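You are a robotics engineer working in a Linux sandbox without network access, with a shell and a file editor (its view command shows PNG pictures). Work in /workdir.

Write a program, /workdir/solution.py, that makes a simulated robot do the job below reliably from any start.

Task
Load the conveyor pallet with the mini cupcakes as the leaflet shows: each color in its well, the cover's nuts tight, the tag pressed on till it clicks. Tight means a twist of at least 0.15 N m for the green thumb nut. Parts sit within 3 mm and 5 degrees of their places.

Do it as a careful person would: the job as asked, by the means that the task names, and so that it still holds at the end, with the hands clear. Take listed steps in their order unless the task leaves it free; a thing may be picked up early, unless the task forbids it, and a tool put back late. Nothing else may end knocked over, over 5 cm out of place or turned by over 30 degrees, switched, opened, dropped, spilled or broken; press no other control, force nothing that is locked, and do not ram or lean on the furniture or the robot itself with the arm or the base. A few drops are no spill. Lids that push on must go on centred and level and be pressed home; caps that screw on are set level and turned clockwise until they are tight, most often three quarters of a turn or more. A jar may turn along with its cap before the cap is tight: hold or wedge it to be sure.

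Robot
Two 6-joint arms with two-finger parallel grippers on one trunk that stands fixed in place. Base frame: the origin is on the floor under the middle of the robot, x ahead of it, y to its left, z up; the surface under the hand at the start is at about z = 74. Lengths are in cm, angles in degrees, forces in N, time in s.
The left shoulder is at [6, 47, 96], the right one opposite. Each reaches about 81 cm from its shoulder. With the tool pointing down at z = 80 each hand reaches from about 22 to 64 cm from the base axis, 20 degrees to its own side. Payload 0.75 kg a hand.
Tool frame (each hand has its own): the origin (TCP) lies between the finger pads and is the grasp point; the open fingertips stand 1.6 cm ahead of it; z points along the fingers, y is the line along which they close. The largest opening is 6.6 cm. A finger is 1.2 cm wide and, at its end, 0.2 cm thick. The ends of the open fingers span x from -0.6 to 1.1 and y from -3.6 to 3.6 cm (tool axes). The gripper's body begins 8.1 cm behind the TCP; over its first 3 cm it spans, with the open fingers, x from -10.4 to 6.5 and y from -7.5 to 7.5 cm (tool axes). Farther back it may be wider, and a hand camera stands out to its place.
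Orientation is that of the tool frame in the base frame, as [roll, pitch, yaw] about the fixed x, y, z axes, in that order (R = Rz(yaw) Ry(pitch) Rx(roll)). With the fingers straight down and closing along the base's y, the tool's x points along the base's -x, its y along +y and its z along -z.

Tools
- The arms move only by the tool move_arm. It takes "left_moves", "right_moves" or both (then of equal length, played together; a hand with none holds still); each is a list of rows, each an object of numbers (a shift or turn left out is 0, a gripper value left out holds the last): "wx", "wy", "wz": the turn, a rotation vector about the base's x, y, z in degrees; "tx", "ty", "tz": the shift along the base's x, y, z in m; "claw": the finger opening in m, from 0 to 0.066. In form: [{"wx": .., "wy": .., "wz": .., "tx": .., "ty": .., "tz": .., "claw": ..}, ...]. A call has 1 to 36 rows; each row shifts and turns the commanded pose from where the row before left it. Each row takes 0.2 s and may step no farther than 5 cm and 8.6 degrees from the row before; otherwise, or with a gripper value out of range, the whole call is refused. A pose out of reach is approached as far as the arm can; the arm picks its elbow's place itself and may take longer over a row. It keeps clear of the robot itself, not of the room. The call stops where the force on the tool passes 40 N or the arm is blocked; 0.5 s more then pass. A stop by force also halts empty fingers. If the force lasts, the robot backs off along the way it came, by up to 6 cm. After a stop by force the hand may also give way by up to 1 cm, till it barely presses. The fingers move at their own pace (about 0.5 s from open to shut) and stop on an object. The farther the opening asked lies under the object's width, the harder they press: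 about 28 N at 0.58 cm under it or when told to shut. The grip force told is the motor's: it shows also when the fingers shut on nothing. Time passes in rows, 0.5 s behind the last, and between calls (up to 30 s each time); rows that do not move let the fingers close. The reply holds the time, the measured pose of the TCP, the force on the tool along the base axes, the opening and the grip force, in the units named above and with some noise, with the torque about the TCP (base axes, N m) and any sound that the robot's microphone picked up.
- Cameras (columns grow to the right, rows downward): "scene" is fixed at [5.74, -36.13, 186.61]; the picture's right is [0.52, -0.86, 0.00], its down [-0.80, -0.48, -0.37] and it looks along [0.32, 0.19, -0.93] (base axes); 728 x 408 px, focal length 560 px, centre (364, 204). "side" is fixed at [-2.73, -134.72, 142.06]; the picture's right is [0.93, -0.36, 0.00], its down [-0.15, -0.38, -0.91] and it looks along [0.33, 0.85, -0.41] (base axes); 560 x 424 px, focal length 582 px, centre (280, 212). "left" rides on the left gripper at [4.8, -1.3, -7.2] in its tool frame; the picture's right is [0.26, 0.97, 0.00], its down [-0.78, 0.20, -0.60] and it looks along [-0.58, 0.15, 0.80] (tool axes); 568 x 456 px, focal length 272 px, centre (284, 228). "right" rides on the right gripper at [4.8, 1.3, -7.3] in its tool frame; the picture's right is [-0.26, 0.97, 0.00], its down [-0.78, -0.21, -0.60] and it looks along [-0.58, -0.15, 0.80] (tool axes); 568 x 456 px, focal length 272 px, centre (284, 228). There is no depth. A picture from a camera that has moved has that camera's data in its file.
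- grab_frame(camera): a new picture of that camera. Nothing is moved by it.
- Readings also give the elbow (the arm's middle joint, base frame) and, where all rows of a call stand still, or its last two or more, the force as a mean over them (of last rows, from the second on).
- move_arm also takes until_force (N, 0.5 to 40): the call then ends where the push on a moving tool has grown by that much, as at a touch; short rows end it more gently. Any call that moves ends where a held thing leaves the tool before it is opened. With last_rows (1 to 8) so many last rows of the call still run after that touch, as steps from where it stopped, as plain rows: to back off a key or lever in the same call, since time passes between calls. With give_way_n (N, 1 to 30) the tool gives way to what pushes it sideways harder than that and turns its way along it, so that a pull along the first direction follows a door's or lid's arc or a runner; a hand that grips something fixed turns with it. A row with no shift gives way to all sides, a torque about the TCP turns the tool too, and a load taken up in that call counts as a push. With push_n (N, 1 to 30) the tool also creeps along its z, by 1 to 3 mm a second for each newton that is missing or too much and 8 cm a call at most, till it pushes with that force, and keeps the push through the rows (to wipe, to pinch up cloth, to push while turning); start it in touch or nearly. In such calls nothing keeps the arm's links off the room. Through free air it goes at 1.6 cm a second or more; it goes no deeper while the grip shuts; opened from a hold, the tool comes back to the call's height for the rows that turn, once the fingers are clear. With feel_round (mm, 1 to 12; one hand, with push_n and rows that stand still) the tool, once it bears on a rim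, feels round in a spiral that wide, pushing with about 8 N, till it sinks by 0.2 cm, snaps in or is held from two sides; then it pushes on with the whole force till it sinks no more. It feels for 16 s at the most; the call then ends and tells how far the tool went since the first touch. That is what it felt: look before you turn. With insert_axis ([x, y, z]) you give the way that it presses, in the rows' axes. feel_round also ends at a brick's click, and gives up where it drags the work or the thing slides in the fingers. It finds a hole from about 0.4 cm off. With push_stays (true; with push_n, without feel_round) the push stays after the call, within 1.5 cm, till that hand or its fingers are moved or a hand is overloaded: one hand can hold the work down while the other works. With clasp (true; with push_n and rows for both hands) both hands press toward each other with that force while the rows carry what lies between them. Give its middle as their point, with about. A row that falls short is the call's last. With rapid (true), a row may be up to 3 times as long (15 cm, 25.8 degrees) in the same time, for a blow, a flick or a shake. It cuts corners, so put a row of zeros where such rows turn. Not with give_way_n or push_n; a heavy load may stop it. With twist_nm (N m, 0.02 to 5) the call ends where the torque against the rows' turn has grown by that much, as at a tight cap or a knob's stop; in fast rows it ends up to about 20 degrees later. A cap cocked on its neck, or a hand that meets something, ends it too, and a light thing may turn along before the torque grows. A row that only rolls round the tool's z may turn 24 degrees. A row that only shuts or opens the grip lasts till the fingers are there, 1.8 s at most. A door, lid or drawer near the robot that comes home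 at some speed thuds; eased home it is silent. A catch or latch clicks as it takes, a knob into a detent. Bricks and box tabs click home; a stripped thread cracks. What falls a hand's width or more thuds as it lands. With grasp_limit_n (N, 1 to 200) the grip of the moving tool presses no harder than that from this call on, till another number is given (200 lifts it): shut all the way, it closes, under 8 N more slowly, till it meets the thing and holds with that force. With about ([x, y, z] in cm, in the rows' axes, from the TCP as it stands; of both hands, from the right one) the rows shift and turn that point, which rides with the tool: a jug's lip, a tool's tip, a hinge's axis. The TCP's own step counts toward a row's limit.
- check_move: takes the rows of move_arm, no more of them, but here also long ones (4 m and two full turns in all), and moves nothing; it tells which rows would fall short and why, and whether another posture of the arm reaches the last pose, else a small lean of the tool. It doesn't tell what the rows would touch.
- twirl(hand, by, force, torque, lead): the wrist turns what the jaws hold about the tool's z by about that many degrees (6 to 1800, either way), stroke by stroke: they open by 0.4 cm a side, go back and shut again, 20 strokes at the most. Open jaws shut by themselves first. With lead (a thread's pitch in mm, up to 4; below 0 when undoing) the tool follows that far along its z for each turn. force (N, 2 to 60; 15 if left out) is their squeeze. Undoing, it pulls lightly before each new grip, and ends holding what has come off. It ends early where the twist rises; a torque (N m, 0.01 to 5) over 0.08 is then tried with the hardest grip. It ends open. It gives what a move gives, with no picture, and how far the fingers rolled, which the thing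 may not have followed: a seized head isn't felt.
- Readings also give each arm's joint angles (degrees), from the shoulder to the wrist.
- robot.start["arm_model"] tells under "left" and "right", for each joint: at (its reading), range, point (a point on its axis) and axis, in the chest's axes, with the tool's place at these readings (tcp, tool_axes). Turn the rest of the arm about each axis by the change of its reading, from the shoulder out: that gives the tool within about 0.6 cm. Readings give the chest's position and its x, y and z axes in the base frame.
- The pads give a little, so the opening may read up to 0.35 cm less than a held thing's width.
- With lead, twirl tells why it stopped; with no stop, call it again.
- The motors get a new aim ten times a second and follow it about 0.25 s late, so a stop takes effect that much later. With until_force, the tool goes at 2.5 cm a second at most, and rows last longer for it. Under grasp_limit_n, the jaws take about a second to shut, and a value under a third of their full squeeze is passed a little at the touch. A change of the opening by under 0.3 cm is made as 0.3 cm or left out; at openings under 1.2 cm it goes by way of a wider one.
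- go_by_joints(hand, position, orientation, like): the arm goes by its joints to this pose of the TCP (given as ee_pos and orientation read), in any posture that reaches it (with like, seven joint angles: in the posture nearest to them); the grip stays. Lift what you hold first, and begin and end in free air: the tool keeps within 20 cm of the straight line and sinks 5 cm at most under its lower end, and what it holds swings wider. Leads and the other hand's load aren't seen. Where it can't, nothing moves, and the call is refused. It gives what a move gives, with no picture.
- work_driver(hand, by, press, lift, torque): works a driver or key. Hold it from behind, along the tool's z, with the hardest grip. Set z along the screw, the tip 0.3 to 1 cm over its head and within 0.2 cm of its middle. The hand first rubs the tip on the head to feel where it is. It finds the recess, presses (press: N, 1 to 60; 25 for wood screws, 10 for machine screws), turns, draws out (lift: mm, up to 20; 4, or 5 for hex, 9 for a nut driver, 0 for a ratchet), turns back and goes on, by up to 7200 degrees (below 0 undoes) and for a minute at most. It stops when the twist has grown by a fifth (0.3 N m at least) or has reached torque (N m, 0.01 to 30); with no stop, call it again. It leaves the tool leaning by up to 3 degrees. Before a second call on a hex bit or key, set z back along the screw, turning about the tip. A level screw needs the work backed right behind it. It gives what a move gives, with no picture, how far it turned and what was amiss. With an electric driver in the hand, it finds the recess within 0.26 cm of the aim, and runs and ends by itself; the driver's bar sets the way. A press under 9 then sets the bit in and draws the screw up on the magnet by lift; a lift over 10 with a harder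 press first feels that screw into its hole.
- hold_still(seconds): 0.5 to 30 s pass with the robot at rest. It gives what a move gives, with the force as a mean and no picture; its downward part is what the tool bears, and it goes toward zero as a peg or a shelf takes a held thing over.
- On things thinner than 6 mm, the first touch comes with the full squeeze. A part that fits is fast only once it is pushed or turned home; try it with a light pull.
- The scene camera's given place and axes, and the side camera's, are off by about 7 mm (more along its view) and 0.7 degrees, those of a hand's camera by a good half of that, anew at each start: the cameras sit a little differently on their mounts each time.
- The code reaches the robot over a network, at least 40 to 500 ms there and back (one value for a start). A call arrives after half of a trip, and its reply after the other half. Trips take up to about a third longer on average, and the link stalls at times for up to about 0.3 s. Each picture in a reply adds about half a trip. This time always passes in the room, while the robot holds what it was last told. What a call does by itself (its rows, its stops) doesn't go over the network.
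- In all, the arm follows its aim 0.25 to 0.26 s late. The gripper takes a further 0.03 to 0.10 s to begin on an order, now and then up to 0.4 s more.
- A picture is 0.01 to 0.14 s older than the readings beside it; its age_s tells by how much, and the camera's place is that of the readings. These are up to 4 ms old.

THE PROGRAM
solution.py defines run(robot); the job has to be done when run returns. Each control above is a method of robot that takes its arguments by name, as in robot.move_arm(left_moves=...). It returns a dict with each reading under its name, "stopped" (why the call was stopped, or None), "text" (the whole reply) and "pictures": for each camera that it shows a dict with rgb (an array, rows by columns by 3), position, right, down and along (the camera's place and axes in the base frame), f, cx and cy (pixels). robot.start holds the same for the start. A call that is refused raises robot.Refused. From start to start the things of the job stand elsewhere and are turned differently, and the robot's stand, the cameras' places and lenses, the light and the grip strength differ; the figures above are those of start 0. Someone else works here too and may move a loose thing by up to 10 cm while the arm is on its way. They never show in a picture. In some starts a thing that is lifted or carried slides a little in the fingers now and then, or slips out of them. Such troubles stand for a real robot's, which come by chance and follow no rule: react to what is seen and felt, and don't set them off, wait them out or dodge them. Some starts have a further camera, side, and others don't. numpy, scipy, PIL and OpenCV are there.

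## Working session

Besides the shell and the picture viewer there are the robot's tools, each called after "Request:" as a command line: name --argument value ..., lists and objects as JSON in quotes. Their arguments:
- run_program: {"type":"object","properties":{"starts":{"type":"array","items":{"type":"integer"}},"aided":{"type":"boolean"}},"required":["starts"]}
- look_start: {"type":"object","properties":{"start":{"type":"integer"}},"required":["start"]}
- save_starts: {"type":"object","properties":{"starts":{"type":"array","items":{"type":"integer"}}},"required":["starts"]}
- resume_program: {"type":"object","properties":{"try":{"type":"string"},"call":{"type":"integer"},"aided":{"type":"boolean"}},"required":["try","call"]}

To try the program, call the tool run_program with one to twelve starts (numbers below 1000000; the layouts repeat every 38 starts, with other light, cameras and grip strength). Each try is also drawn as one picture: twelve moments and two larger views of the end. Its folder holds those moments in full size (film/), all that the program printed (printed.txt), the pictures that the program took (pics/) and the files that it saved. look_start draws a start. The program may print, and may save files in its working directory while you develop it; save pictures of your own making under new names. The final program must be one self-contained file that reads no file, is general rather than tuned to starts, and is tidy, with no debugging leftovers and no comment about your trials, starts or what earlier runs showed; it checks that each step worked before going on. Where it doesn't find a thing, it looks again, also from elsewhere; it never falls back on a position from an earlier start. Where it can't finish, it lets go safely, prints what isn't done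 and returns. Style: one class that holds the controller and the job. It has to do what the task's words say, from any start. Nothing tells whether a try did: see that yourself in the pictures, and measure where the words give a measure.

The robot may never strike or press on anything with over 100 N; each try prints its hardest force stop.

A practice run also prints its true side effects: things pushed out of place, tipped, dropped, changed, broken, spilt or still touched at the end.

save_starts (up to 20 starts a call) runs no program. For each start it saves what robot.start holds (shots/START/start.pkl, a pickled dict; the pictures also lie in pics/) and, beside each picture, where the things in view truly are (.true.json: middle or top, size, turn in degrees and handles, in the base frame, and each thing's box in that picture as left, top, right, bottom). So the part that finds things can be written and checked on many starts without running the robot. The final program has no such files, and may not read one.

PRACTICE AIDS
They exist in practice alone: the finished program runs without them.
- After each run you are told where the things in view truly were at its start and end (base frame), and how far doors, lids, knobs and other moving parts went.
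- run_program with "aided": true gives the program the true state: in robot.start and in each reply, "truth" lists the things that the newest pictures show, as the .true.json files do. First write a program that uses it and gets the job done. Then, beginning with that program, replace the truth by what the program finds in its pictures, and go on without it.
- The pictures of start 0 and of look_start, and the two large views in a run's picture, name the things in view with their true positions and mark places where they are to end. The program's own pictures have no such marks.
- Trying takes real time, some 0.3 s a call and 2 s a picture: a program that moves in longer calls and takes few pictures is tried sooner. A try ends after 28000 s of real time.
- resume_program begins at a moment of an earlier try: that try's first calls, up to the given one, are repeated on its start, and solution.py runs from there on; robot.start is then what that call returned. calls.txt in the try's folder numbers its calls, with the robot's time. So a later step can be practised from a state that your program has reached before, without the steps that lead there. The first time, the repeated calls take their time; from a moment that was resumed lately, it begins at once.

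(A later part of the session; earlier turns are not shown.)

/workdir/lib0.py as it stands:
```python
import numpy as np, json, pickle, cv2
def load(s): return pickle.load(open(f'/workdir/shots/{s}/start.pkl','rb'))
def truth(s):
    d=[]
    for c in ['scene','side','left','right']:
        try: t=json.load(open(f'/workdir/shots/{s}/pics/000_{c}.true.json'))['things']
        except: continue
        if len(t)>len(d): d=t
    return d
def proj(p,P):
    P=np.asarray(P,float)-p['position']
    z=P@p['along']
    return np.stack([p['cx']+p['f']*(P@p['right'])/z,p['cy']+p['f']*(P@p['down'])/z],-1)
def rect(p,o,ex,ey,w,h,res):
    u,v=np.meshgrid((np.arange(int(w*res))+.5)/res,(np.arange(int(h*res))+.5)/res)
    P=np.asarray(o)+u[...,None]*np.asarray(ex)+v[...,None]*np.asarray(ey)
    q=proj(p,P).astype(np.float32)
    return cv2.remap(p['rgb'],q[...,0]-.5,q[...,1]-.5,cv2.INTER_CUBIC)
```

```bash
cd /workdir; python3 - <<'E'
from lib0 import *
SL=np.array([6,47]);SR=np.array([6,-47])
def d(p): p=np.array(p[:2]); return np.linalg.norm(p-SL),np.linalg.norm(p-SR)
for s in range(38):
    T=truth(s); P=[t for t in T if t['name']=='conveyor pallet'][0]
    c=np.array(P['centre'][:2]); a=np.radians(P['yaw']); ex=np.array([np.cos(a),np.sin(a)]); ey=np.array([-ex[1],ex[0]])
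    if ex[1]>0: sg=-1
    else: sg=1
    f=lambda p:'%.0f/%.0f'%d(p)
    m=lambda p:min(d(p))
    print(s,c,'ctr',f(c),'studL',f(c-sg*13.5*ex),'studR',f(c+sg*13.5*ex),'pin',f(c+13.5*ex-5*ey),'wells max %.0f'%max(m(c+i*6*ex+j*3.3*ey) for i in(-1,0,1) for j in(-1,1)),
      'nuts',[f(t['centre']) for t in T if 'nut' in t['name']],'tag',[f(t['centre']) for t in T if 'tag' in t['name']],'cup max %.0f'%max(m(t['centre']) for t in T if 'mini' in t['name']),'cov',[f(t['centre']) for t in T if 'cover' in t['name']],'nest',[f(t['centre']) for t in T if 'nest' in t['name']])
E
```

```text
0 [ 46.6 -13.2] ctr 73/53 studL 62/63 studR 84/45 pin 81/41 wells max 59 nuts ['58/72', '68/77'] tag ['91/45'] cup max 47 cov ['52/82'] nest ['107/49']
1 [ 41.5 -13.5] ctr 70/49 studL 59/59 studR 82/41 pin 80/36 wells max 55 nuts ['48/60', '52/46'] tag ['80/56'] cup max 49 cov ['39/73'] nest ['106/32']
2 [53.8 -4.6] ctr 70/64 studL 63/75 studR 79/54 pin 68/78 wells max 70 nuts ['63/88', '54/79'] tag ['81/43'] cup max 52 cov ['47/101'] nest ['95/45']
3 [53.1  1. ] ctr 66/67 studL 56/77 studR 76/59 pin 74/55 wells max 68 nuts ['38/75', '52/84'] tag ['87/61'] cup max 53 cov ['41/98'] nest ['98/46']
4 [46.5  6.5] ctr 57/67 studL 49/78 studR 68/57 pin 65/53 wells max 64 nuts ['52/92', '47/85'] tag ['82/70'] cup max 51 cov ['35/96'] nest ['88/48']
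5 [ 50.  -16.7] ctr 77/53 studL 67/63 studR 88/46 pin 86/42 wells max 60 nuts ['59/48', '54/66'] tag ['94/44'] cup max 64 cov ['38/82'] nest ['110/43']
6 [54.4 -2.8] ctr 69/66 studL 62/77 studR 78/56 pin 75/52 wells max 69 nuts ['58/85', '52/80'] tag ['91/58'] cup max 57 cov ['50/98'] nest ['96/40']
7 [42.3 -7.8] ctr 66/53 studL 55/64 studR 77/44 pin 75/40 wells max 60 nuts ['48/74', '61/74'] tag ['74/62'] cup max 47 cov ['40/89'] nest ['104/35']
8 [51.  -3.6] ctr 68/63 studL 59/73 studR 78/53 pin 75/49 wells max 66 nuts ['46/80', '50/57'] tag ['91/60'] cup max 54 cov ['40/96'] nest ['97/44']
9 [49.7 -7.8] ctr 70/59 studL 61/69 studR 81/50 pin 78/46 wells max 65 nuts ['65/40', '52/74'] tag ['85/39'] cup max 50 cov ['36/87'] nest ['100/42']
10 [46.5 -8.5] ctr 69/56 studL 58/66 studR 80/48 pin 78/43 wells max 62 nuts ['61/40', '50/68'] tag ['84/38'] cup max 54 cov ['40/87'] nest ['101/40']
11 [50.1  3.7] ctr 62/67 studL 53/78 studR 72/58 pin 69/54 wells max 65 nuts ['44/69', '46/83'] tag ['79/50'] cup max 54 cov ['49/102'] nest ['92/34']
12 [52.1 -3.8] ctr 69/63 studL 59/73 studR 79/55 pin 77/51 wells max 67 nuts ['64/85', '53/78'] tag ['65/52'] cup max 57 cov ['59/94'] nest ['98/43']
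13 [ 53.6 -13.1] ctr 77/58 studL 66/66 studR 88/53 pin 86/48 wells max 64 nuts ['72/41', '54/68'] tag ['92/39'] cup max 63 cov ['53/86'] nest ['109/48']
14 [ 53.8 -11.7] ctr 76/59 studL 66/68 studR 86/52 pin 84/48 wells max 66 nuts ['58/72', '66/78'] tag ['89/44'] cup max 52 cov ['40/87'] nest ['100/41']
15 [50.3 -7.7] ctr 70/59 studL 61/69 studR 81/51 pin 78/47 wells max 66 nuts ['57/74', '77/70'] tag ['84/65'] cup max 52 cov ['38/87'] nest ['99/41']
16 [53.  -7.8] ctr 72/61 studL 63/71 studR 83/53 pin 80/49 wells max 68 nuts ['68/86', '62/94'] tag ['59/59'] cup max 55 cov ['35/91'] nest ['101/59']
17 [ 47.8 -14.4] ctr 74/53 studL 63/62 studR 86/46 pin 84/42 wells max 59 nuts ['52/65', '62/76'] tag ['83/28'] cup max 51 cov ['43/76'] nest ['102/31']
18 [ 52.  -12.9] ctr 76/57 studL 66/67 studR 86/50 pin 83/45 wells max 64 nuts ['54/65', '56/55'] tag ['94/53'] cup max 51 cov ['56/87'] nest ['106/41']
19 [48.5 -3.3] ctr 66/61 studL 55/70 studR 78/54 pin 75/49 wells max 64 nuts ['49/52', '55/80'] tag ['85/50'] cup max 50 cov ['37/87'] nest ['99/43']
20 [46.5 -8.5] ctr 69/56 studL 58/66 studR 80/48 pin 78/43 wells max 62 nuts ['71/69', '66/79'] tag ['73/37'] cup max 55 cov ['48/91'] nest ['104/33']
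21 [49.7  1.2] ctr 63/65 studL 55/76 studR 73/55 pin 70/51 wells max 66 nuts ['45/81', '46/87'] tag ['68/46'] cup max 56 cov ['38/96'] nest ['96/39']
22 [52.9 -4.4] ctr 70/63 studL 61/74 studR 79/54 pin 76/50 wells max 68 nuts ['47/73', '58/80'] tag ['73/38'] cup max 54 cov ['53/94'] nest ['96/40']
23 [51.5 -8.5] ctr 72/60 studL 62/69 studR 83/52 pin 80/48 wells max 66 nuts ['50/69', '67/82'] tag ['73/37'] cup max 51 cov ['46/84'] nest ['103/35']
24 [46.5 -3.5] ctr 65/59 studL 55/70 studR 76/50 pin 73/46 wells max 62 nuts ['57/79', '46/72'] tag ['83/47'] cup max 54 cov ['34/91'] nest ['96/34']
25 [50.4 -1.3] ctr 66/64 studL 57/74 studR 76/54 pin 73/51 wells max 66 nuts ['52/50', '53/80'] tag ['80/46'] cup max 55 cov ['38/93'] nest ['100/37']
26 [46.5 -8.5] ctr 69/56 studL 58/66 studR 80/48 pin 78/43 wells max 62 nuts ['53/74', '69/71'] tag ['91/58'] cup max 53 cov ['50/85'] nest ['105/41']
27 [51.5  1.5] ctr 64/67 studL 56/77 studR 75/57 pin 72/54 wells max 67 nuts ['66/85', '59/87'] tag ['70/79'] cup max 55 cov ['34/95'] nest ['95/40']
28 [ 49.3 -12.3] ctr 73/55 studL 62/64 studR 85/49 pin 83/45 wells max 62 nuts ['53/69', '60/76'] tag ['97/41'] cup max 50 cov ['47/82'] nest ['116/47']
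29 [46.5 -9.9] ctr 70/55 studL 59/65 studR 81/47 pin 79/43 wells max 61 nuts ['56/45', '71/73'] tag ['62/39'] cup max 51 cov ['48/78'] nest ['107/45']
30 [ 52.  -10.2] ctr 73/59 studL 64/68 studR 84/51 pin 82/47 wells max 65 nuts ['45/67', '62/81'] tag ['84/67'] cup max 54 cov ['45/88'] nest ['102/34']
31 [ 55.3 -19.3] ctr 83/57 studL 72/64 studR 94/51 pin 91/47 wells max 62 nuts ['56/49', '71/72'] tag ['82/42'] cup max 64 cov ['52/87'] nest ['109/46']
32 [53.8 -6.8] ctr 72/62 studL 63/72 studR 82/55 pin 80/50 wells max 69 nuts ['58/52', '61/56'] tag ['96/58'] cup max 51 cov ['45/84'] nest ['105/47']
33 [56.8 -4.8] ctr 73/66 studL 63/75 studR 83/59 pin 80/54 wells max 71 nuts ['54/78', '68/92'] tag ['93/61'] cup max 55 cov ['60/102'] nest ['95/42']
34 [59.9 -3. ] ctr 74/70 studL 65/78 studR 84/62 pin 81/58 wells max 72 nuts ['65/87', '53/76'] tag ['54/55'] cup max 59 cov ['55/100'] nest ['102/45']
35 [ 56.5 -13.5] ctr 79/61 studL 69/69 studR 90/54 pin 87/50 wells max 67 nuts ['80/45', '56/54'] tag ['100/60'] cup max 57 cov ['49/82'] nest ['114/50']
36 [46.5  6.5] ctr 57/67 studL 49/78 studR 68/57 pin 65/53 wells max 64 nuts ['67/74', '57/91'] tag ['66/37'] cup max 49 cov ['38/95'] nest ['89/43']
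37 [ 46.5 -13.5] ctr 73/53 studL 62/62 studR 84/45 pin 82/41 wells max 59 nuts ['57/69', '54/66'] tag ['85/61'] cup max 52 cov ['50/82'] nest ['106/37']
```

```bash
cd /workdir; cat > solution.py <<'E'
import numpy as np, pickle
from scipy.spatial.transform import Rotation as Ro
DOWN=np.diag([-1.,1,-1])
def Rz(a): return Ro.from_euler('z',a,degrees=True).as_matrix()
def Ry(a): return Ro.from_euler('y',a,degrees=True).as_matrix()
def Rx(a): return Ro.from_euler('x',a,degrees=True).as_matrix()
def run(robot):
    last=[robot.start]; log=[]; moves=[]
    T={t['name']:t for t in robot.start['truth']}
    cmd={}
    for h in ('left','right'):
        cmd[h]=[np.array(robot.start[h+'_ee_pos']),Ro.from_euler('xyz',robot.start[h+'_orientation'],degrees=True).as_matrix()]
    def go(h,p,R,claw=None,still=2,step=3,**kw):
        p0,R0=cmd[h]
        d=np.array(p)-p0; w=Ro.from_matrix(R@R0.T).as_rotvec(degrees=True)
        n=int(max(1,np.ceil(np.linalg.norm(d)/step),np.ceil(np.linalg.norm(w)/8)))
        rows=[dict(tx=d[0]/n/100,ty=d[1]/n/100,tz=d[2]/n/100,wx=w[0]/n,wy=w[1]/n,wz=w[2]/n) for i in range(n)]+[dict(tx=0.0)]*still
        if claw is not None: rows[0]=dict(rows[0],claw=claw)
        r=robot.move_arm(**{h+'_moves':rows},**kw)
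        cmd[h]=[np.array(p,float),R]
        print('GO',h,np.round(p,2),'->',r['clock'],r[h+'_ee_pos'],r[h+'_orientation'],r[h+'_ft_force'],r[h+'_grip_width'],r[h+'_grasp_force'],r['stopped'],[l for l in r['text'].split('\n') if l.split(':')[0] not in r])
        last[0]=r
        moves.append((h,cmd[h],{k:v for k,v in r.items() if k not in('pictures','truth')}))
        return r
    def pic(c,tag=''):
        r=robot.grab_frame(camera=c)
        log.append((c,tag,r['pictures'][c],{k:v for k,v in last[0].items() if k!='pictures'}))
        print([(t['centre'],t['yaw']) for t in r['truth'] if t['name']=='conveyor pallet'])
        return r
    P=np.array(T['conveyor pallet']['centre']); a=np.radians(T['conveyor pallet']['yaw'])
    S=P[:2]+13.5*np.array([np.cos(a),np.sin(a)])
    h='right'
    go(h,[*S,88],DOWN,claw=.04);go(h,[*S,80],DOWN); pic(h)
    go(h,[*S,77.2],DOWN,step=1); pic(h)
    go(h,[*S,77.2],DOWN,claw=0,still=5); pic(h)
    for k in (1,2,4,8):
        go(h,[S[0],S[1]-k,77.2],DOWN,step=.5); pic(h)
    go(h,[S[0],S[1]-8,77.2],DOWN,claw=.04,still=5)
    go(h,[S[0],S[1]-8,90],DOWN); pic('scene')
    print(robot.check_move(right_moves=[dict(tx=.3)])['text'])
    pickle.dump((log,moves,{k:v for k,v in robot.start.items()}),open('log.pkl','wb'))
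E
```

```text
(no output)
```

Request:
run_program --starts '[7]' --aided true

```text
start 7: the program ran to its end; ended at 23 s after 19 calls; force stops 0; side effects: none; picture: runs/006_start7/film.png
truly, at the start (base frame, cm): conveyor pallet middle [42.3, -7.8, 75.9], turned -91.0 degrees; nest plate middle [41.0, -51.0, 75.8], turned -68.0 degrees; pink mini cupcake middle [23.6, -5.9, 76.7], turned 102.0 degrees; white mini cupcake middle [26.7, 4.7, 76.7], turned 28.0 degrees; brown mini cupcake middle [26.8, -21.9, 76.7], turned 79.0 degrees; white mini cupcake middle [25.2, -14.0, 76.7], turned -66.0 degrees; brown mini cupcake middle [36.5, 13.8, 76.7], turned 110.0 degrees; pink mini cupcake middle [41.8, -28.8, 76.7], turned 156.0 degrees; clear cover middle [43.3, 33.4, 77.9], turned 14.0 degrees; green thumb nut middle [43.2, 17.4, 74.8], turned -160.0 degrees; green thumb nut middle [53.9, 9.3, 74.8], turned -78.0 degrees; orange tag middle [55.1, -8.6, 74.9], turned 70.0 degrees; cupcake pallet leaflet middle [69.6, -11.7, 87.3], turned -87.0 degrees
truly, at the end (base frame, cm): conveyor pallet middle [41.6, -13.9, 75.9], turned -93.0 degrees; nest plate middle [41.0, -51.0, 75.8], turned -68.0 degrees; pink mini cupcake middle [23.6, -5.9, 76.7], turned 102.0 degrees; white mini cupcake middle [26.7, 4.7, 76.7], turned 28.0 degrees; brown mini cupcake middle [26.8, -21.9, 76.7], turned 79.0 degrees; white mini cupcake middle [25.2, -14.0, 76.7], turned -66.0 degrees; brown mini cupcake middle [36.5, 13.8, 76.7], turned 110.0 degrees; pink mini cupcake middle [41.9, -34.0, 76.7], turned 148.0 degrees; clear cover middle [43.3, 33.4, 77.9], turned 14.0 degrees; green thumb nut middle [43.2, 17.4, 74.8], turned -160.0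 degrees; green thumb nut middle [53.9, 9.3, 74.8], turned -78.0 degrees; orange tag middle [55.1, -8.6, 74.9], turned 70.0 degrees; cupcake pallet leaflet middle [69.6, -11.7, 87.3], turned -87.0 degrees
GO right [ 42.06 -21.3   88.  ] -> 2.5 [42.11, -21.04, 88.25] [179.7, -0.3, 179.8] [2.0, 2.3, 0.5] 4.0 0.0 None []
GO right [ 42.06 -21.3   80.  ] -> 4.2 [42.08, -21.14, 80.62] [179.3, 0.3, 180.0] [0.5, 1.1, 2.6] 4.0 0.0 None []
[([42.3, -7.8, 75.9], -91.0)]
GO right [ 42.06 -21.3   77.2 ] -> 6.3 [41.88, -21.27, 77.78] [179.3, 0.2, 180.0] [0.5, 0.6, 2.8] 4.0 0.0 None []
[([42.3, -7.8, 75.9], -91.0)]
GO right [ 42.06 -21.3   77.2 ] -> 8.8 [41.79, -21.1, 77.69] [179.1, 0.5, -179.8] [-0.6, -0.9, 1.1] 0.53 23.0 None []
[([42.3, -7.8, 75.9], -91.0)]
GO right [ 42.06 -22.3   77.2 ] -> 10.7 [41.78, -21.12, 77.68] [178.6, 0.9, -179.1] [8.6, 11.2, 0.3] 0.53 23.9 None []
[([42.3, -7.8, 75.9], -91.0)]
GO right [ 42.06 -23.3   77.2 ] -> 12.7 [41.62, -21.35, 77.64] [178.2, 1.0, -178.5] [8.6, 13.9, 0.7] 0.53 24.2 None []
[([42.2, -8.1, 75.9], -91.0)]
GO right [ 42.06 -25.3   77.2 ] -> 14.9 [41.04, -23.01, 77.66] [178.3, 0.4, -178.0] [4.8, 14.2, -0.1] 0.53 24.3 None []
[([41.8, -9.7, 75.9], -92.0)]
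GO right [ 42.06 -29.3   77.2 ] -> 17.9 [40.96, -27.06, 77.63] [178.5, -0.1, -177.8] [2.5, 13.1, -2.1] 0.53 23.9 None []
[([41.7, -13.8, 75.9], -92.0)]
GO right [ 42.06 -29.3   77.2 ] -> 20.4 [41.57, -28.89, 77.57] [179.0, -0.5, -179.8] [3.0, 3.7, 0.3] 4.07 1.2 None []
GO right [ 42.06 -29.3   90.  ] -> 22.5 [41.41, -29.22, 89.71] [179.7, -1.6, -179.6] [0.2, 1.3, -4.3] 4.05 0.1 None []
[([41.6, -13.9, 75.9], -93.0)]
right hand would fall short: row 1 (row 1: the arm is stretched; short by 9.7 cm and 0.0 degrees; no clear posture reaches the last pose from here)
```

```bash
cd /workdir; python3 - <<'E'
from lib0 import *
from PIL import Image
ims=[]
for s in [0,1,2,3,4,5,12,13,16,20,27,28,30,31,33,34]:
    st=load(s); T=truth(s)
    res=2.5
    im=rect(st['pictures']['scene'],[95,85,74],[0,-1,0],[-1,0,0],180,100,res).copy()
    px=lambda p:(int((85-p[1])*res),int((95-p[0])*res))
    for sh in ((6,47),(6,-47)): cv2.circle(im,px(sh),int(59.5*res),(255,255,0),1)
    for t in T:
        if 'mini' in t['name'] or 'nut' in t['name'] or 'tag' in t['name']: cv2.circle(im,px(t['centre']),int(t['size'][0]/2*res),(255,0,0),1)
        else:
            a=np.radians(t['yaw']); ex=np.array([np.cos(a),np.sin(a)]);ey=np.array([-ex[1],ex[0]]);c=np.array(t['centre'][:2])
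            cv2.polylines(im,[np.array([px(c+i*ex*t['size'][0]/2+j*ey*t['size'][1]/2) for i,j in((1,1),(1,-1),(-1,-1),(-1,1))])],True,(0,255,255))
    cv2.rectangle(im,px((42+7.8,16)),px((42-7.8,-16)),(0,255,0),1)
    cv2.putText(im,str(s),(2,14),0,.5,(255,0,0),2)
    ims.append(im)
h,w=ims[0].shape[:2]
W=np.zeros((h*4,w*4,3),np.uint8)
for i,im in enumerate(ims): W[(i//4)*h:(i//4+1)*h,(i%4)*w:(i%4+1)*w]=im
Image.fromarray(W).save('v/maps.png')
E
```

```text
(no output)
```

View /workdir/v/maps.png

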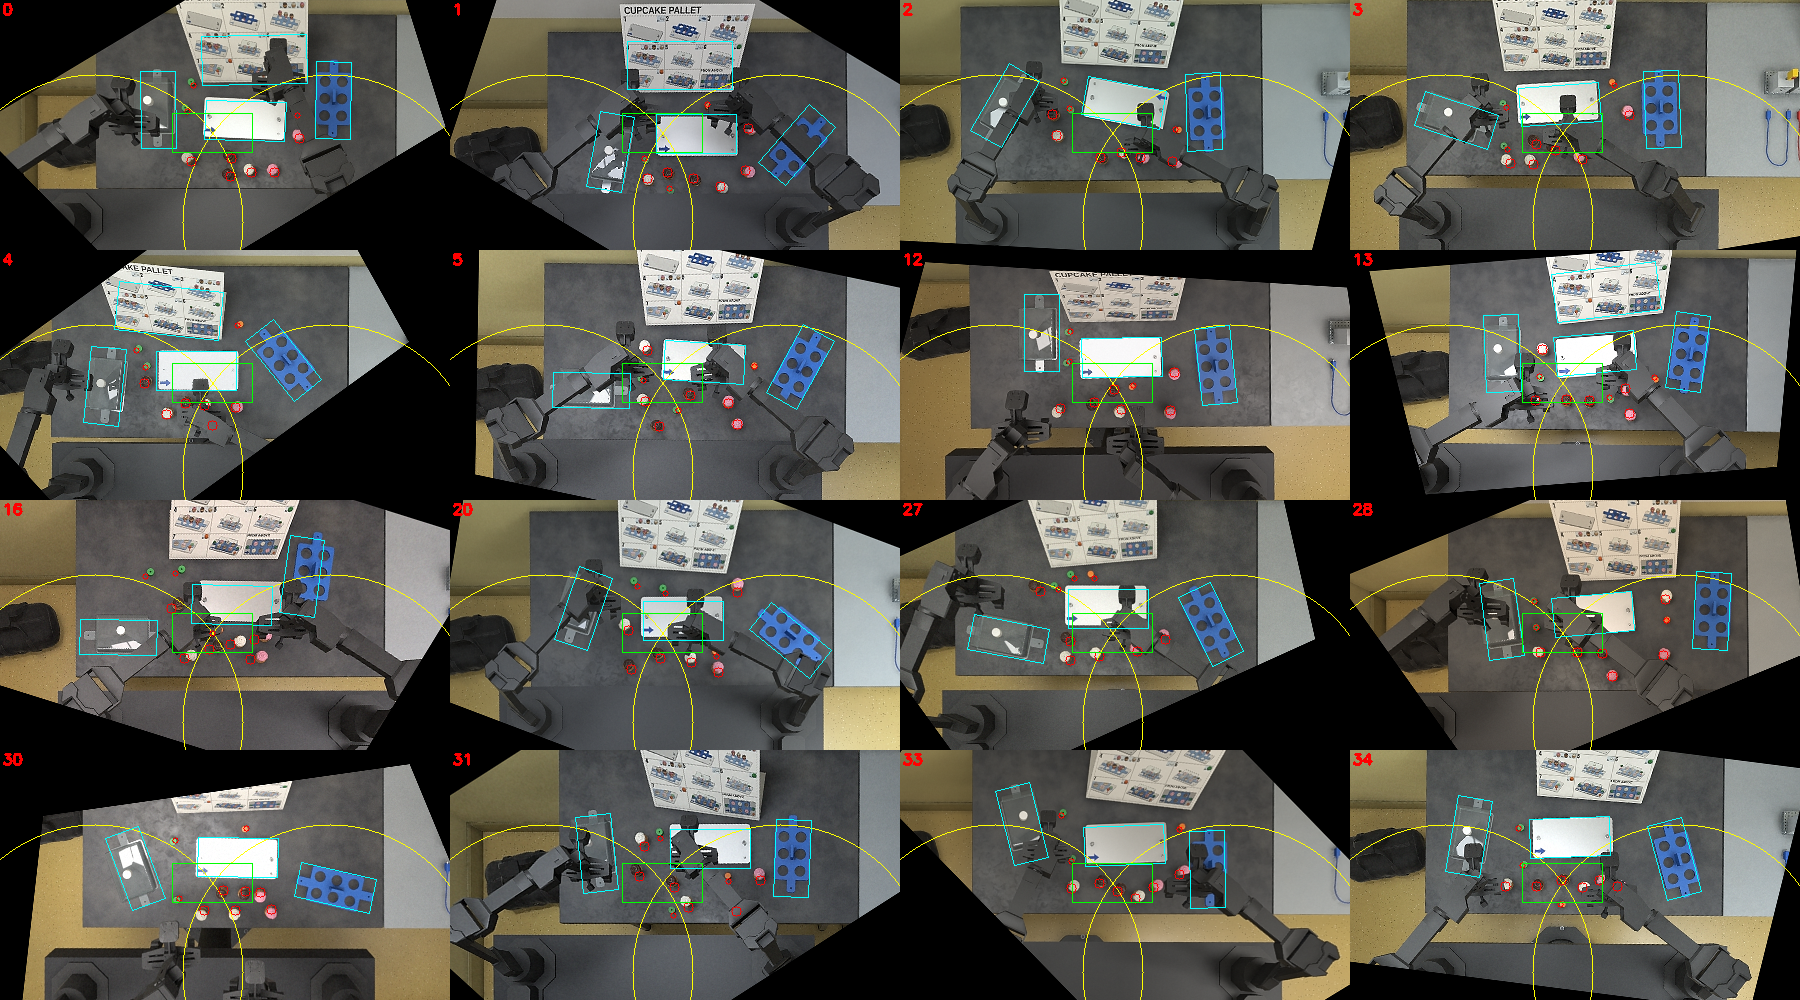

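```bash
cd /workdir; python3 - <<'E'
import pickle,numpy as np
from PIL import Image
log,moves,st=pickle.load(open('runs/005_start11/log.pkl','rb'))
ims=[l[2]['rgb'] for l in log if l[1]=='f']
sel=[ims[i] for i in (0,2,3,5,7,9,10,12)]
W=np.vstack([np.hstack(sel[:4]),np.hstack(sel[4:])])
W=(255*(W/255.)**.6).astype(np.uint8)
Image.fromarray(W).resize((1818,730),Image.LANCZOS).save('v/a.png')
print([l[3][l[0]+'_grip_width'] for l in log if l[1]=='f'])
E
```

```text
[6.6, 5.0, 4.0, 2.6, 1.21, 0.0, 6.58, 6.6, 5.0, 4.0, 2.6, 1.21, 0.0, 6.58]
```

View /workdir/v/a.png

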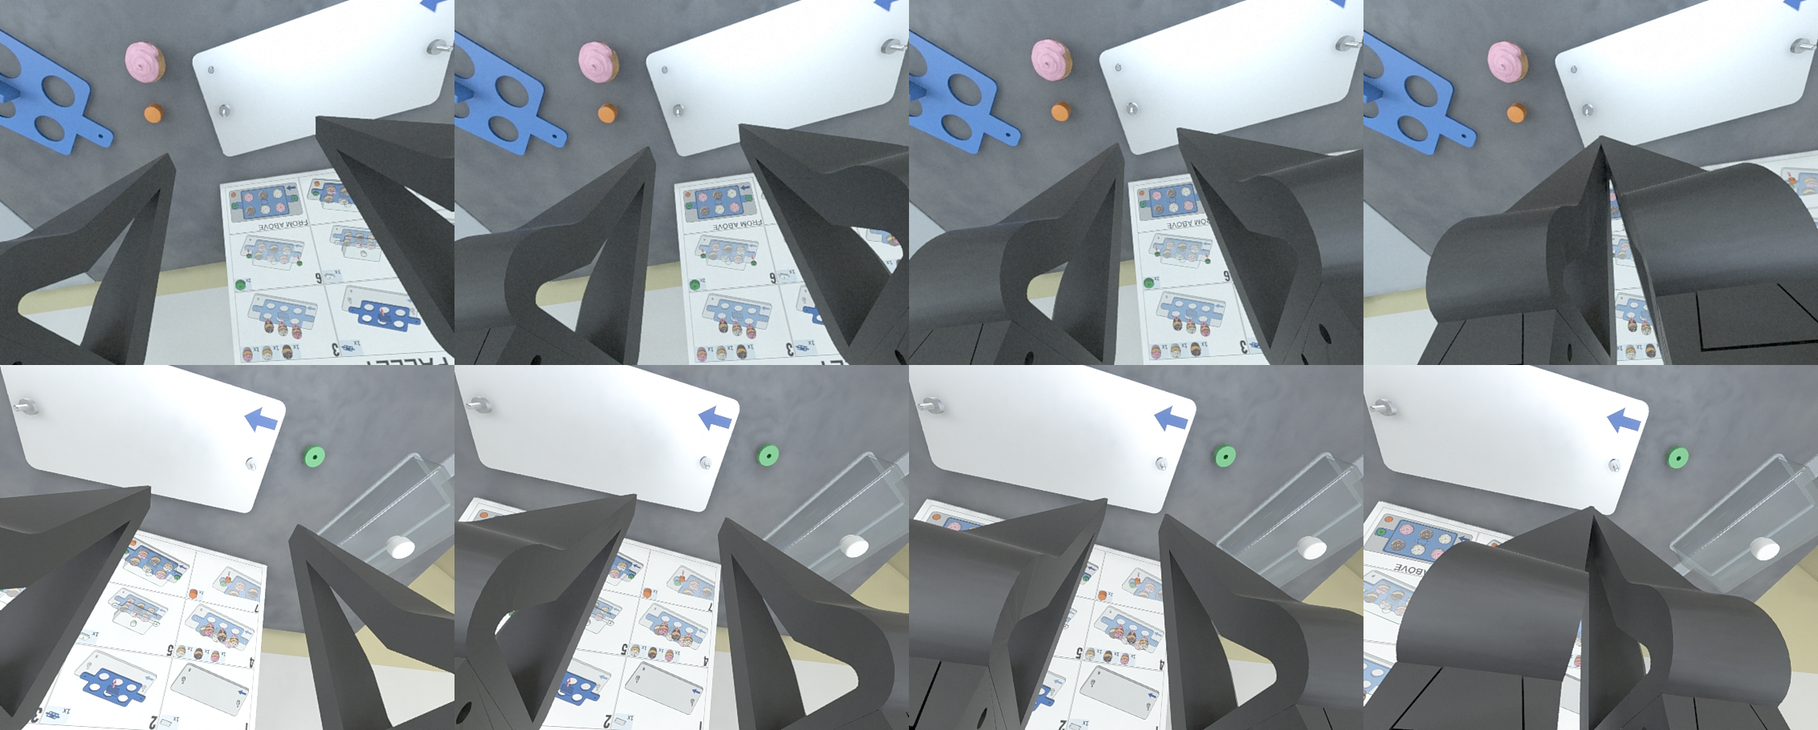

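```bash
cd /workdir; cat > an.py <<'E'
import numpy as np, cv2, pickle
from scipy.spatial.transform import Rotation as Ro
from scipy import ndimage as ndi
def rv(w): return cv2.Rodrigues(np.asarray(w,float))[0]
def logR(R): return Ro.from_matrix(R).as_rotvec()
def Rz(a): return rv([0,0,np.radians(a)])
def T(R=np.eye(3),p=(0,0,0)):
    M=np.eye(4);M[:3,:3]=R;M[:3,3]=p;return M
inv=np.linalg.inv
def ap(M,X): return np.asarray(X,float)@M[:3,:3].T+M[:3,3]
def campose(p):
    U,_,V=np.linalg.svd(np.stack([p['right'],p['down'],p['along']],1)); return T(U@V,p['position'])
def toolpose(r,h): return T(Ro.from_euler('xyz',r[h+'_orientation'],degrees=True).as_matrix(),r[h+'_ee_pos'])
def pj(p,C): return np.stack([p['cx']-.5+p['f']*C[...,0]/C[...,2],p['cy']-.5+p['f']*C[...,1]/C[...,2]],-1)
def poly(pts,z,step=.5,closed=True,trim=.12):
    X=[];D=[]
    pts=np.array(pts,float)
    for a,b in zip(pts,np.roll(pts,-1,0)) if closed else zip(pts[:-1],pts[1:]):
        L=np.linalg.norm(b-a); n=max(1,int(L/step))
        for t in (np.arange(n)+.5)/n:
            t=(trim+t*(L-2*trim))/L if L>3*trim else t
            X.append([*(a+t*(b-a)),z]);D.append([*((b-a)/L),0])
    return np.array(X),np.array(D)
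def arc(c,r,z,a0=0,a1=360,step=.4):
    n=max(3,int(abs(np.radians(a1-a0))*r/step)); a=np.radians(a0+(a1-a0)*(np.arange(n)+.5)/n); s=np.sign(a1-a0)
    return np.stack([c[0]+r*np.cos(a),c[1]+r*np.sin(a),0*a+z],1),s*np.stack([-np.sin(a),np.cos(a),0*a],1)
def cat(*ms): return tuple(np.concatenate(x) for x in zip(*ms))
def rrect(a,b,r,z,step=.6):
    ms=[]
    for k,(sx,sy) in enumerate(((1,1),(-1,1),(-1,-1),(1,-1))):
        ms.append(arc((sx*(a-r),sy*(b-r)),r,z,90*k,90*k+90,.3))
    for e in ([(a,r-b),(a,b-r)],[(a-r,b),(r-a,b)],[(-a,b-r),(-a,r-b)],[(r-a,-b),(a-r,-b)]): ms.append(poly(e,z,step,False,0))
    return cat(*ms)
def samp(img,uv): return cv2.remap(img,uv[...,0].astype(np.float32),uv[...,1].astype(np.float32),cv2.INTER_LINEAR,borderMode=cv2.BORDER_REPLICATE)
def search(p,img,M,X,D,R,mask=None):
    C=ap(M,X); ok=C[:,2]>1; C[~ok,2]=1
    uv=pj(p,C); t=pj(p,C+.01*D@M[:3,:3].T)-uv; t/=np.linalg.norm(t,axis=1)[:,None]+1e-12
    n=np.stack([-t[:,1],t[:,0]],1)   # outward for ccw seen from above
    H,W=img.shape; ok&=(uv[:,0]>3)&(uv[:,0]<W-4)&(uv[:,1]>3)&(uv[:,1]<H-4)
    s=np.arange(-R-1,R+1.01,.5)
    P=uv[:,None]+s[None,:,None]*n[:,None]
    pr=sum(samp(img,P+k*t[:,None]) for k in(-1,0,1))/3
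    g=pr[:,:-2]-pr[:,2:]
    if mask is not None: g=np.where(samp(mask,P[:,1:-1])>0,0,g); ok&=samp(mask,uv[:,None])[:,0]==0
    w=np.exp(-.5*(s[1:-1]/R)**2)
    k=np.clip(np.argmax(g*w,1),1,g.shape[1]-2); i=np.arange(len(X))
    a,b,c=g[i,k-1],g[i,k],g[i,k+1]
    d=s[1:-1][k]+.5*np.clip(.5*(a-c)/np.minimum(a-2*b+c,-1e-6),-1,1)
    return uv,n,d,b,ok
def fit(p,img,M,X,D,Rs=(25,15,8,4,3,2,2),thr=6,mask=None,prior=(3,.1)):
    M0=M
    for R in Rs:
        uv,n,d,b,ok=search(p,img,M,X,D,R,mask); ok&=b>thr
        tgt=(uv+d[:,None]*n)[ok]; nn=n[ok]; Xo=X[ok]
        for it in range(4):
            C=ap(M,Xo); r=((tgt-pj(p,C))*nn).sum(1)
            g=p['f']*np.stack([nn[:,0],nn[:,1],-(nn[:,0]*C[:,0]+nn[:,1]*C[:,1])/C[:,2]],1)/C[:,2:]
            J=np.hstack([g,np.cross(C,g)])
            sc=max(.35,R/5/(1+it*.5)); w=1/(1+(r/sc)**2)/sc**2
            E=M@inv(M0); e=np.r_[E[:3,3],logR(E[:3,:3])]; L=np.diag([prior[0]**-2]*3+[prior[1]**-2]*3)
            dx=np.linalg.solve(J.T@(w[:,None]*J)+L,J.T@(w*r)-L@e)
            M=T(rv(dx[3:]),dx[:3])@M
    return M,dict(r=r,tgt=tgt,n=nn,X=Xo,idx=np.where(ok)[0],H=J.T@(w[:,None]*J))
def draw(p,M,X,im=None,S=1,col=(255,0,0)):
    if im is None: im=cv2.resize(p['rgb'],None,fx=S,fy=S,interpolation=cv2.INTER_CUBIC)
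    C=ap(M,X)
    for u in (pj(p,C[C[:,2]>1])+.5)*S-.5:
        if np.abs(u).max()<1e4: cv2.circle(im,tuple(int(round(x*4)) for x in u),4,col,-1,shift=2)
    return im
def rectify(p,M,z,x0,x1,y0,y1,res):
    u,v=np.meshgrid(x0+(np.arange(int((x1-x0)*res))+.5)/res,y1-(np.arange(int((y1-y0)*res))+.5)/res)
    q=pj(p,ap(M,np.stack([u,v,0*u+z],-1))).astype(np.float32)
    return cv2.remap(p['rgb'],q[...,0],q[...,1],cv2.INTER_CUBIC)
def grid(ims,cols,out):
    h=max(i.shape[0] for i in ims);w=max(i.shape[1] for i in ims)
    W=np.zeros((h*((len(ims)+cols-1)//cols),w*cols,3),np.uint8)
    for k,i in enumerate(ims): W[k//cols*h:k//cols*h+i.shape[0],k%cols*w:k%cols*w+i.shape[1]]=i
    cv2.imwrite(out,W[...,::-1])
def fingermask(h):
    m=np.zeros((456,568),np.uint8)
    P=[np.array([(0,295),(200,185),(230,200),(180,456),(0,456)]),np.array([(360,135),(568,150),(568,456),(500,456),(360,185)])]
    for q in P:
        if h=='left': q=np.stack([568-q[:,0],q[:,1]],1)
        cv2.fillPoly(m,[q],255)
    return m
E
cat > a1.py <<'E'
from an import *
out={}
for s in (0,4,11):
    log,moves,st=pickle.load(open(f'runs/005_start{s}/log.pkl','rb'))
    t=[x for x in st['truth'] if x['name']=='conveyor pallet'][0]
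    P=T(Rz(t['yaw']),[*t['centre'][:2],74.6])
    X,D=rrect(16,7.8,1.2,0)
    ims=[];res=[]
    for c,tag,p,r in log:
        if tag!='p': continue
        g=np.sqrt(p['rgb'].astype(np.float32).mean(2)*255)
        M0=inv(campose(p))@P
        M,info=fit(p,g,M0,X,D,mask=fingermask(c),Rs=(35,25,15,8,4,3,2,2))
        good=(np.abs(info['r'])<.7).sum()
        Ct=P@inv(M); Tr=toolpose(r,c); Tt=Ct@inv(campose(p))@Tr
        print(s,c,good,len(info['r']),'dp',(Tt[:3,3]-Tr[:3,3]).round(2),'dw',np.degrees(logR(Tt[:3,:3]@Tr[:3,:3].T)).round(1),r[c+'_joint angles'])
        ims.append(cv2.resize(draw(p,M,X),None,fx=.5,fy=.5,interpolation=cv2.INTER_AREA)); res.append((c,p,r,M,info))
    grid(ims,7,f'v/fit{s}.png'); out[s]=res
pickle.dump(out,open('fits.pkl','wb'))
E
python3 a1.py | head -52
```

```text
0 right 130 130 dp [-0.35 -0.56  0.09] dw [0.3 3.4 0.9] [41.9, 28.1, 0.0, 56.0, -0.3, 95.9, 41.3]
0 right 68 69 dp [-0.19 -0.38  0.27] dw [0.8 3.4 0.2] [36.0, 47.2, 0.0, 55.4, 4.6, 80.3, 50.5]
0 right 105 105 dp [-0.25 -0.9   0.11] dw [0.4 3.2 0.1] [40.1, 30.4, 0.0, 70.9, 0.9, 79.7, -13.4]
0 right 97 97 dp [-0.3  -0.66  0.13] dw [0.5 3.3 0.4] [41.4, 40.5, 0.0, 58.2, 3.8, 77.4, 49.6]
0 right 106 106 dp [-0.16 -0.49  0.1 ] dw [0.2 3.7 0.3] [46.1, 42.8, 0.0, 53.8, -1.0, 84.0, 80.5]
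0 right 130 130 dp [-0.34 -0.9   0.07] dw [0.4 3.2 0.8] [42.0, 34.1, 0.0, 54.3, 2.1, 88.6, 14.5]
0 right 79 80 dp [-0.33 -0.55  0.11] dw [0.4 3.4 0.3] [41.9, 50.3, 0.0, 47.4, -0.6, 82.6, 55.1]
0 right 123 123 dp [-0.36 -0.73  0.21] dw [0.8 3.  0.7] [36.6, 37.1, 0.0, 58.5, 7.8, 83.3, 19.1]
0 right 105 105 dp [-0.1  -1.13  0.12] dw [0.5 3.1 0.8] [42.6, 37.0, 0.0, 49.2, 1.4, 96.1, -35.8]
0 right 121 121 dp [-0.37 -0.48 -0.02] dw [0.4 3.3 0.5] [37.8, 19.8, 0.0, 73.0, 1.5, 78.1, 46.0]
0 right 104 104 dp [-0.14 -0.85  0.13] dw [0.7 3.2 0.8] [34.8, 35.1, 0.0, 52.3, 1.1, 93.4, -26.5]
0 right 109 109 dp [-0.39 -1.18  0.04] dw [0.4 3.  1.7] [36.8, 54.0, 0.0, 14.9, 1.0, 117.9, -26.9]
0 right 43 44 dp [-0.33 -0.73 -0.2 ] dw [-0.1  3.3 -0.6] [41.8, 43.4, 0.0, 65.7, -8.1, 65.5, 37.0]
0 right 62 62 dp [ 0.   -0.1   0.44] dw [1.4 3.4 0. ] [25.5, 41.9, 0.0, 66.6, 7.8, 83.4, 44.0]
0 right 62 62 dp [-0.3  -0.41 -0.1 ] dw [ 0.2  3.4 -0.9] [38.4, 32.1, 0.0, 83.2, -10.3, 64.9, 63.2]
0 right 48 48 dp [-0.37 -0.75 -0.19] dw [-0.2  3.2 -1.1] [41.4, 32.1, 0.0, 87.3, -13.9, 56.6, 47.6]
0 right 94 94 dp [-0.12 -0.98  0.04] dw [1.  2.8 0.4] [31.5, 24.5, 0.0, 75.5, 5.5, 73.9, -50.2]
0 right 75 75 dp [-0.05 -0.08  0.22] dw [ 1.   3.5 -0.1] [25.8, 31.1, 0.0, 77.3, 5.3, 72.1, 50.6]
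0 right 46 47 dp [-0.5  -1.12 -0.24] dw [ 0.5  2.5 -0.1] [43.1, 34.7, 0.0, 79.6, -8.6, 60.3, 36.9]
0 right 63 63 dp [-0.56 -0.72 -0.2 ] dw [ 0.2  3.  -0.5] [42.6, 29.7, 0.0, 78.8, -14.0, 69.1, 48.5]
0 right 47 47 dp [-0.65 -0.96 -0.25] dw [ 0.8  2.3 -0.2] [38.2, 26.5, 0.0, 85.2, -7.4, 62.9, 27.9]
0 right 74 75 dp [-0.39 -0.53 -0.16] dw [-0.1  3.4 -0.6] [45.1, 35.0, 0.0, 71.4, -13.9, 76.9, 64.1]
0 right 104 104 dp [-0.3  -0.38 -0.12] dw [0.2 3.5 0.5] [45.3, 42.5, 0.0, 42.4, -9.9, 98.5, 84.3]
0 right 64 64 dp [-0.38 -0.42  0.04] dw [ 0.3  3.5 -0.3] [40.5, 38.0, 0.0, 63.0, -11.0, 88.6, 40.8]
0 right 80 80 dp [-0.47 -0.53 -0.13] dw [ 0.6  3.3 -0.1] [37.1, 20.3, 0.0, 80.3, -8.6, 76.2, 42.6]
0 right 101 101 dp [-0.22 -0.36  0.05] dw [0.4 3.5 0.8] [43.1, 45.1, 0.0, 35.4, -5.9, 108.4, 80.1]
0 left 74 74 dp [ 1.3  -0.88 -0.82] dw [ 1.3 -0.8  0.2] [51.7, 54.8, 0.0, 13.0, 0.1, 112.0, 51.6]
0 left 79 79 dp [ 1.12 -0.86 -0.94] dw [ 1.1 -1.2  0.2] [51.7, 54.9, 0.0, 13.0, 1.2, 112.0, 49.2]
0 left 122 122 dp [ 0.44 -1.27 -1.18] dw [ 1.1 -3.3 -1. ] [50.2, 22.1, 0.0, 75.7, 1.2, 63.8, 11.9]
0 left 56 56 dp [ 1.15 -0.73 -0.61] dw [ 1.8 -0.8  0. ] [55.3, 55.4, 0.0, 18.2, -10.4, 110.2, 83.3]
0 left 150 151 dp [ 0.21 -1.44 -1.38] dw [ 1.1 -3.3 -0.3] [45.3, 14.2, 0.0, 74.0, 14.0, 73.3, -23.6]
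0 left 166 166 dp [ 0.21 -1.47 -1.31] dw [ 1.1 -3.2 -0.8] [45.1, 0.9, 0.0, 98.3, 16.2, 60.0, -34.1]
0 left 66 66 dp [ 1.69 -1.11 -0.52] dw [ 1.2 -1.6 -0.5] [66.2, 29.3, 0.0, 51.7, -22.1, 90.0, 75.6]
0 left 166 166 dp [ 0.02 -1.3  -1.55] dw [ 1.6 -3.1 -0.3] [35.8, 14.8, 0.0, 80.3, 24.3, 75.1, -37.8]
0 left 28 28 dp [ 1.61 -0.73 -1.28] dw [ 1.6 -1.8  0.2] [60.7, 47.1, 0.0, 17.0, -23.0, 108.0, 77.8]
0 left 159 160 dp [ 0.51 -1.18 -1.1 ] dw [ 1.3 -3.4 -1. ] [49.1, 8.8, 0.0, 90.3, 3.9, 57.5, 31.8]
0 left 151 152 dp [ 0.18 -1.42 -1.4 ] dw [ 1.  -3.3 -0.4] [48.4, 20.9, 0.0, 69.5, 13.5, 72.3, -20.5]
0 left 107 107 dp [ 0.23 -1.18 -1.73] dw [ 1.  -3.4 -0.5] [48.0, 31.8, 0.0, 61.5, 15.3, 78.9, 2.2]
0 left 110 111 dp [ 0.6  -1.23 -1.  ] dw [ 0.8 -3.5 -0.7] [61.2, 19.0, 0.0, 66.1, -11.3, 77.4, 45.8]
0 left 37 37 dp [ 1.44 -1.03  0.13] dw [ 0.9 -1.8 -1.2] [63.3, 2.5, 0.0, 86.4, -24.1, 69.7, 76.6]
0 left 144 145 dp [-0.01 -1.47 -1.49] dw [ 0.9 -3.   0.1] [45.8, 22.3, 0.0, 59.5, 19.4, 87.4, -41.5]
0 left 81 81 dp [ 0.79 -0.79 -0.84] dw [ 1.2 -2.1 -1.6] [49.1, 22.5, 0.0, 85.2, -0.1, 53.0, 58.5]
0 left 96 96 dp [ 0.56 -1.13 -0.93] dw [ 1.5 -3.4 -0.9] [47.7, 5.0, 0.0, 87.7, -5.4, 67.3, 30.1]
0 left 60 60 dp [ 0.41 -0.86 -1.29] dw [ 1.5 -3.  -1.6] [40.0, 12.5, 0.0, 103.3, 12.4, 50.2, 23.6]
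0 left 104 105 dp [ 0.7  -1.13 -0.95] dw [ 0.7 -3.4 -1.1] [64.1, 15.6, 0.0, 73.7, -16.7, 76.3, 62.8]
0 left 154 154 dp [ 0.19 -1.27 -1.57] dw [ 0.9 -3.2 -0.7] [47.3, 23.8, 0.0, 69.5, 10.3, 79.0, -21.7]
0 left 33 33 dp [ 2.4  -0.74 -0.92] dw [ 0.8  0.2 -2.5] [58.0, 21.5, 0.0, 89.0, -24.1, 64.7, 95.3]
0 left 82 82 dp [ 1.09 -0.97 -0.79] dw [ 1.1 -2.7 -0.9] [54.9, 8.4, 0.0, 78.7, -12.2, 74.5, 52.6]
0 left 126 127 dp [-0.26 -1.26 -1.6 ] dw [ 1.1 -3.1 -0.5] [44.7, 37.3, 0.0, 60.1, 22.3, 76.6, -57.2]
0 left 131 131 dp [ 0.16 -1.59 -1.14] dw [ 0.5 -3.3 -1.7] [56.6, 16.8, 0.0, 97.8, 3.4, 39.6, -2.7]
0 left 91 91 dp [ 0.53 -1.24 -0.88] dw [ 1.1 -3.2 -1.8] [52.6, 7.5, 0.0, 102.4, -11.0, 50.7, 43.3]
0 left 86 86 dp [ 0.94 -1.12 -0.67] dw [ 0.7 -2.9 -1. ] [66.7, 14.4, 0.0, 72.3, -22.6, 84.4, 62.4]
```

```bash
cd /workdir; cat > kin.py <<'E'
from an import *
JI=[0,1,3,4,5,6]
class Arm:
    def __init__(s,st,h):
        m=st['arm_model'][h]; s.h=h
        s.at=np.radians(m['at'])[JI]; s.pt=np.array(m['point'])[JI]+[0,0,96]; s.ax=np.array(m['axis'])[JI]; s.ax/=np.linalg.norm(s.ax,axis=1)[:,None]
        s.sg=1 if h=='right' else -1
    def frames(s,q):
        sg=s.sg
        R=rv([0,0,sg*q[0]]); p=np.array([6,-47.*sg,96]); ax=[np.array([0,0,sg*1.])]; pt=[p]
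        ax.append(R[:,1]);pt.append(p); R=R@rv([0,q[1],0]); p=p+R@[6,0,30]
        ax.append(R[:,1]);pt.append(p); R=R@rv([0,q[2],0])
        ax.append(sg*R[:,2]);pt.append(p); R=R@rv([0,0,sg*q[3]]); p=p+R@[0,0,30]
        ax.append(R[:,1]);pt.append(p); R=R@rv([0,q[4],0])
        ax.append(sg*R[:,2]);pt.append(p); R=R@rv([0,0,sg*q[5]]); p=p+R@[0,0,20]
        return T(R,p),np.array(ax),np.array(pt)
    def fk(s,q): return s.frames(q)[0]
    def jac(s,q):
        M,ax,pt=s.frames(q); return M,np.vstack([np.cross(ax,M[:3,3]-pt).T,ax.T]),pt
    def refine(s,r):
        h=s.h; q0=np.radians(r[h+'_joint angles'])[JI]; q=q0.copy(); Mr=toolpose(r,h)
        for it in range(2):
            M,J,pt=s.jac(q); _,ax,_=s.frames(q)
            Je=np.cross(ax,pt[2]-pt).T*[1,1,0,0,0,0]
            A=np.vstack([J[:3]/.01,J[3:]/.0005,Je/.01,np.eye(6)/.0005])
            b=np.r_[(Mr[:3,3]-M[:3,3])/.01,logR(Mr[:3,:3]@M[:3,:3].T)/.0005,(r[h+'_elbow']-pt[2])/.01,(q0-q)/.0005]
            dq=np.linalg.lstsq(A,b,rcond=None)[0]; q=q+dq
        s.res=b-A@dq
        return q
    def ik(s,M,q):
        q=q.copy()
        for it in range(30):
            F,J,_=s.jac(q); e=np.r_[M[:3,3]-F[:3,3],logR(M[:3,:3]@F[:3,:3].T)]
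            q+=np.clip(np.linalg.solve(J,e),-.2,.2)
            if np.abs(e).max()<1e-6: break
        return q
if __name__=='__main__':
    np.set_printoptions(suppress=True,precision=2,linewidth=200)
    log,moves,st=pickle.load(open('runs/005_start0/log.pkl','rb'))
    for h,(p,R),r in moves[:21]+moves[48:49]:
        a=Arm(st,h); q=a.refine(r); M,J,_=a.jac(q)
        qc=a.ik(T(R,p),q)
        tau=J.T@np.r_[np.array(r[h+'_mean force'])/100,r[h+'_moment']]
        print(h,np.abs(a.res).max().round(1),np.degrees(qc-q),tau)
E
python3 kin.py
```

```text
left 3.1 [ 0.02  0.04  1.14 -0.54 -0.89 -0.2 ] [ 0.08 -0.24 -1.81  0.19 -1.    0.11]
right 1.3 [-0.07  0.09  0.99 -0.43 -0.67  0.2 ] [ 0.13 -0.3  -1.76  0.18 -1.01  0.1 ]
right 3.6 [ 0.02  0.59 -0.95  0.1   0.52  0.24] [-0.14  0.68  2.55 -0.02  1.59 -0.07]
right 3.4 [ 0.01  0.58 -0.9   0.09  0.47  0.23] [-0.13  0.7   2.84 -0.04  1.8  -0.08]
right 3.3 [ 0.01  0.41 -0.72  0.08  0.23  0.23] [-0.13  0.82  2.88 -0.06  1.77 -0.07]
right 3.4 [-0.01  0.4  -0.7   0.09  0.24  0.22] [ 0.02  0.32  1.38  0.08  1.01 -0.03]
right 3.8 [-0.02  0.38 -0.64  0.12  0.25  0.21] [-0.13  0.25  1.1  -0.04  0.83 -0.06]
right 3.8 [-0.    0.39 -0.63  0.08  0.33  0.22] [-0.26  0.24  1.14 -0.06  0.86 -0.02]
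right 3.7 [-0.02  0.26 -0.34  0.1  -0.14  0.21] [-0.14  0.46  1.95 -0.01  1.33 -0.05]
right 3.8 [-0.03  0.24 -0.35  0.1   0.24  0.21] [ 0.05 -0.19  0.46  0.06  0.55 -0.03]
right 5.3 [-0.1   0.31 -0.57  0.3   0.25  0.09] [-0.23  0.98  2.96 -0.06  2.18 -0.08]
right 2.7 [-0.3   1.08 -2.38  0.52  0.94  0.21] [ 0.41  1.57  3.57 -0.1   2.61 -0.1 ]
right 4.8 [ 0.66 -1.18  0.31 -0.89 -0.16  0.31] [-0.33 -0.45 -2.94 -0.   -2.3   0.12]
right 2.1 [ 0.07  0.56 -1.44  0.64  0.59  0.05] [-0.23  0.84  2.95 -0.25  2.27 -0.09]
right 5.8 [-0.1   0.34 -0.91  1.01  0.    0.14] [-0.17  1.19  3.21 -0.04  2.44 -0.1 ]
right 5.5 [ 0.08 -1.09 -1.17 -0.3   0.5  -0.32] [-0.1   2.04  1.06 -0.12 -0.16  0.11]
right 3.0 [-0.32  1.01 -2.36  0.59  1.04  0.26] [ 0.26  1.89  3.82  0.02  2.96 -0.1 ]
right 5.4 [ 0.01 -1.07 -0.44  0.11  0.5  -0.17] [-0.16 -0.24 -2.74  0.09 -2.5   0.1 ]
right 3.3 [ 0.8  -1.79  0.36 -1.44 -0.81 -0.12] [-0.14  1.76  0.86 -0.   -0.22  0.07]
right 5.9 [-0.4  -0.96  0.18  0.57  0.04 -0.  ] [-0.01 -0.44 -3.12 -0.04 -2.22 -0.1 ]
right 3.4 [ 0.27 -0.22  0.07 -1.11 -0.63 -0.1 ] [0.26 1.34 3.32 0.18 2.49 0.09]Traceback (most recent call last):
  File "/workdir/kin.py", line 43, in <module>
    tau=J.T@np.r_[np.array(r[h+'_mean force'])/100,r[h+'_moment']]
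                           ~^^^^^^^^^^^^^^^^^
KeyError: 'left_mean force'
```

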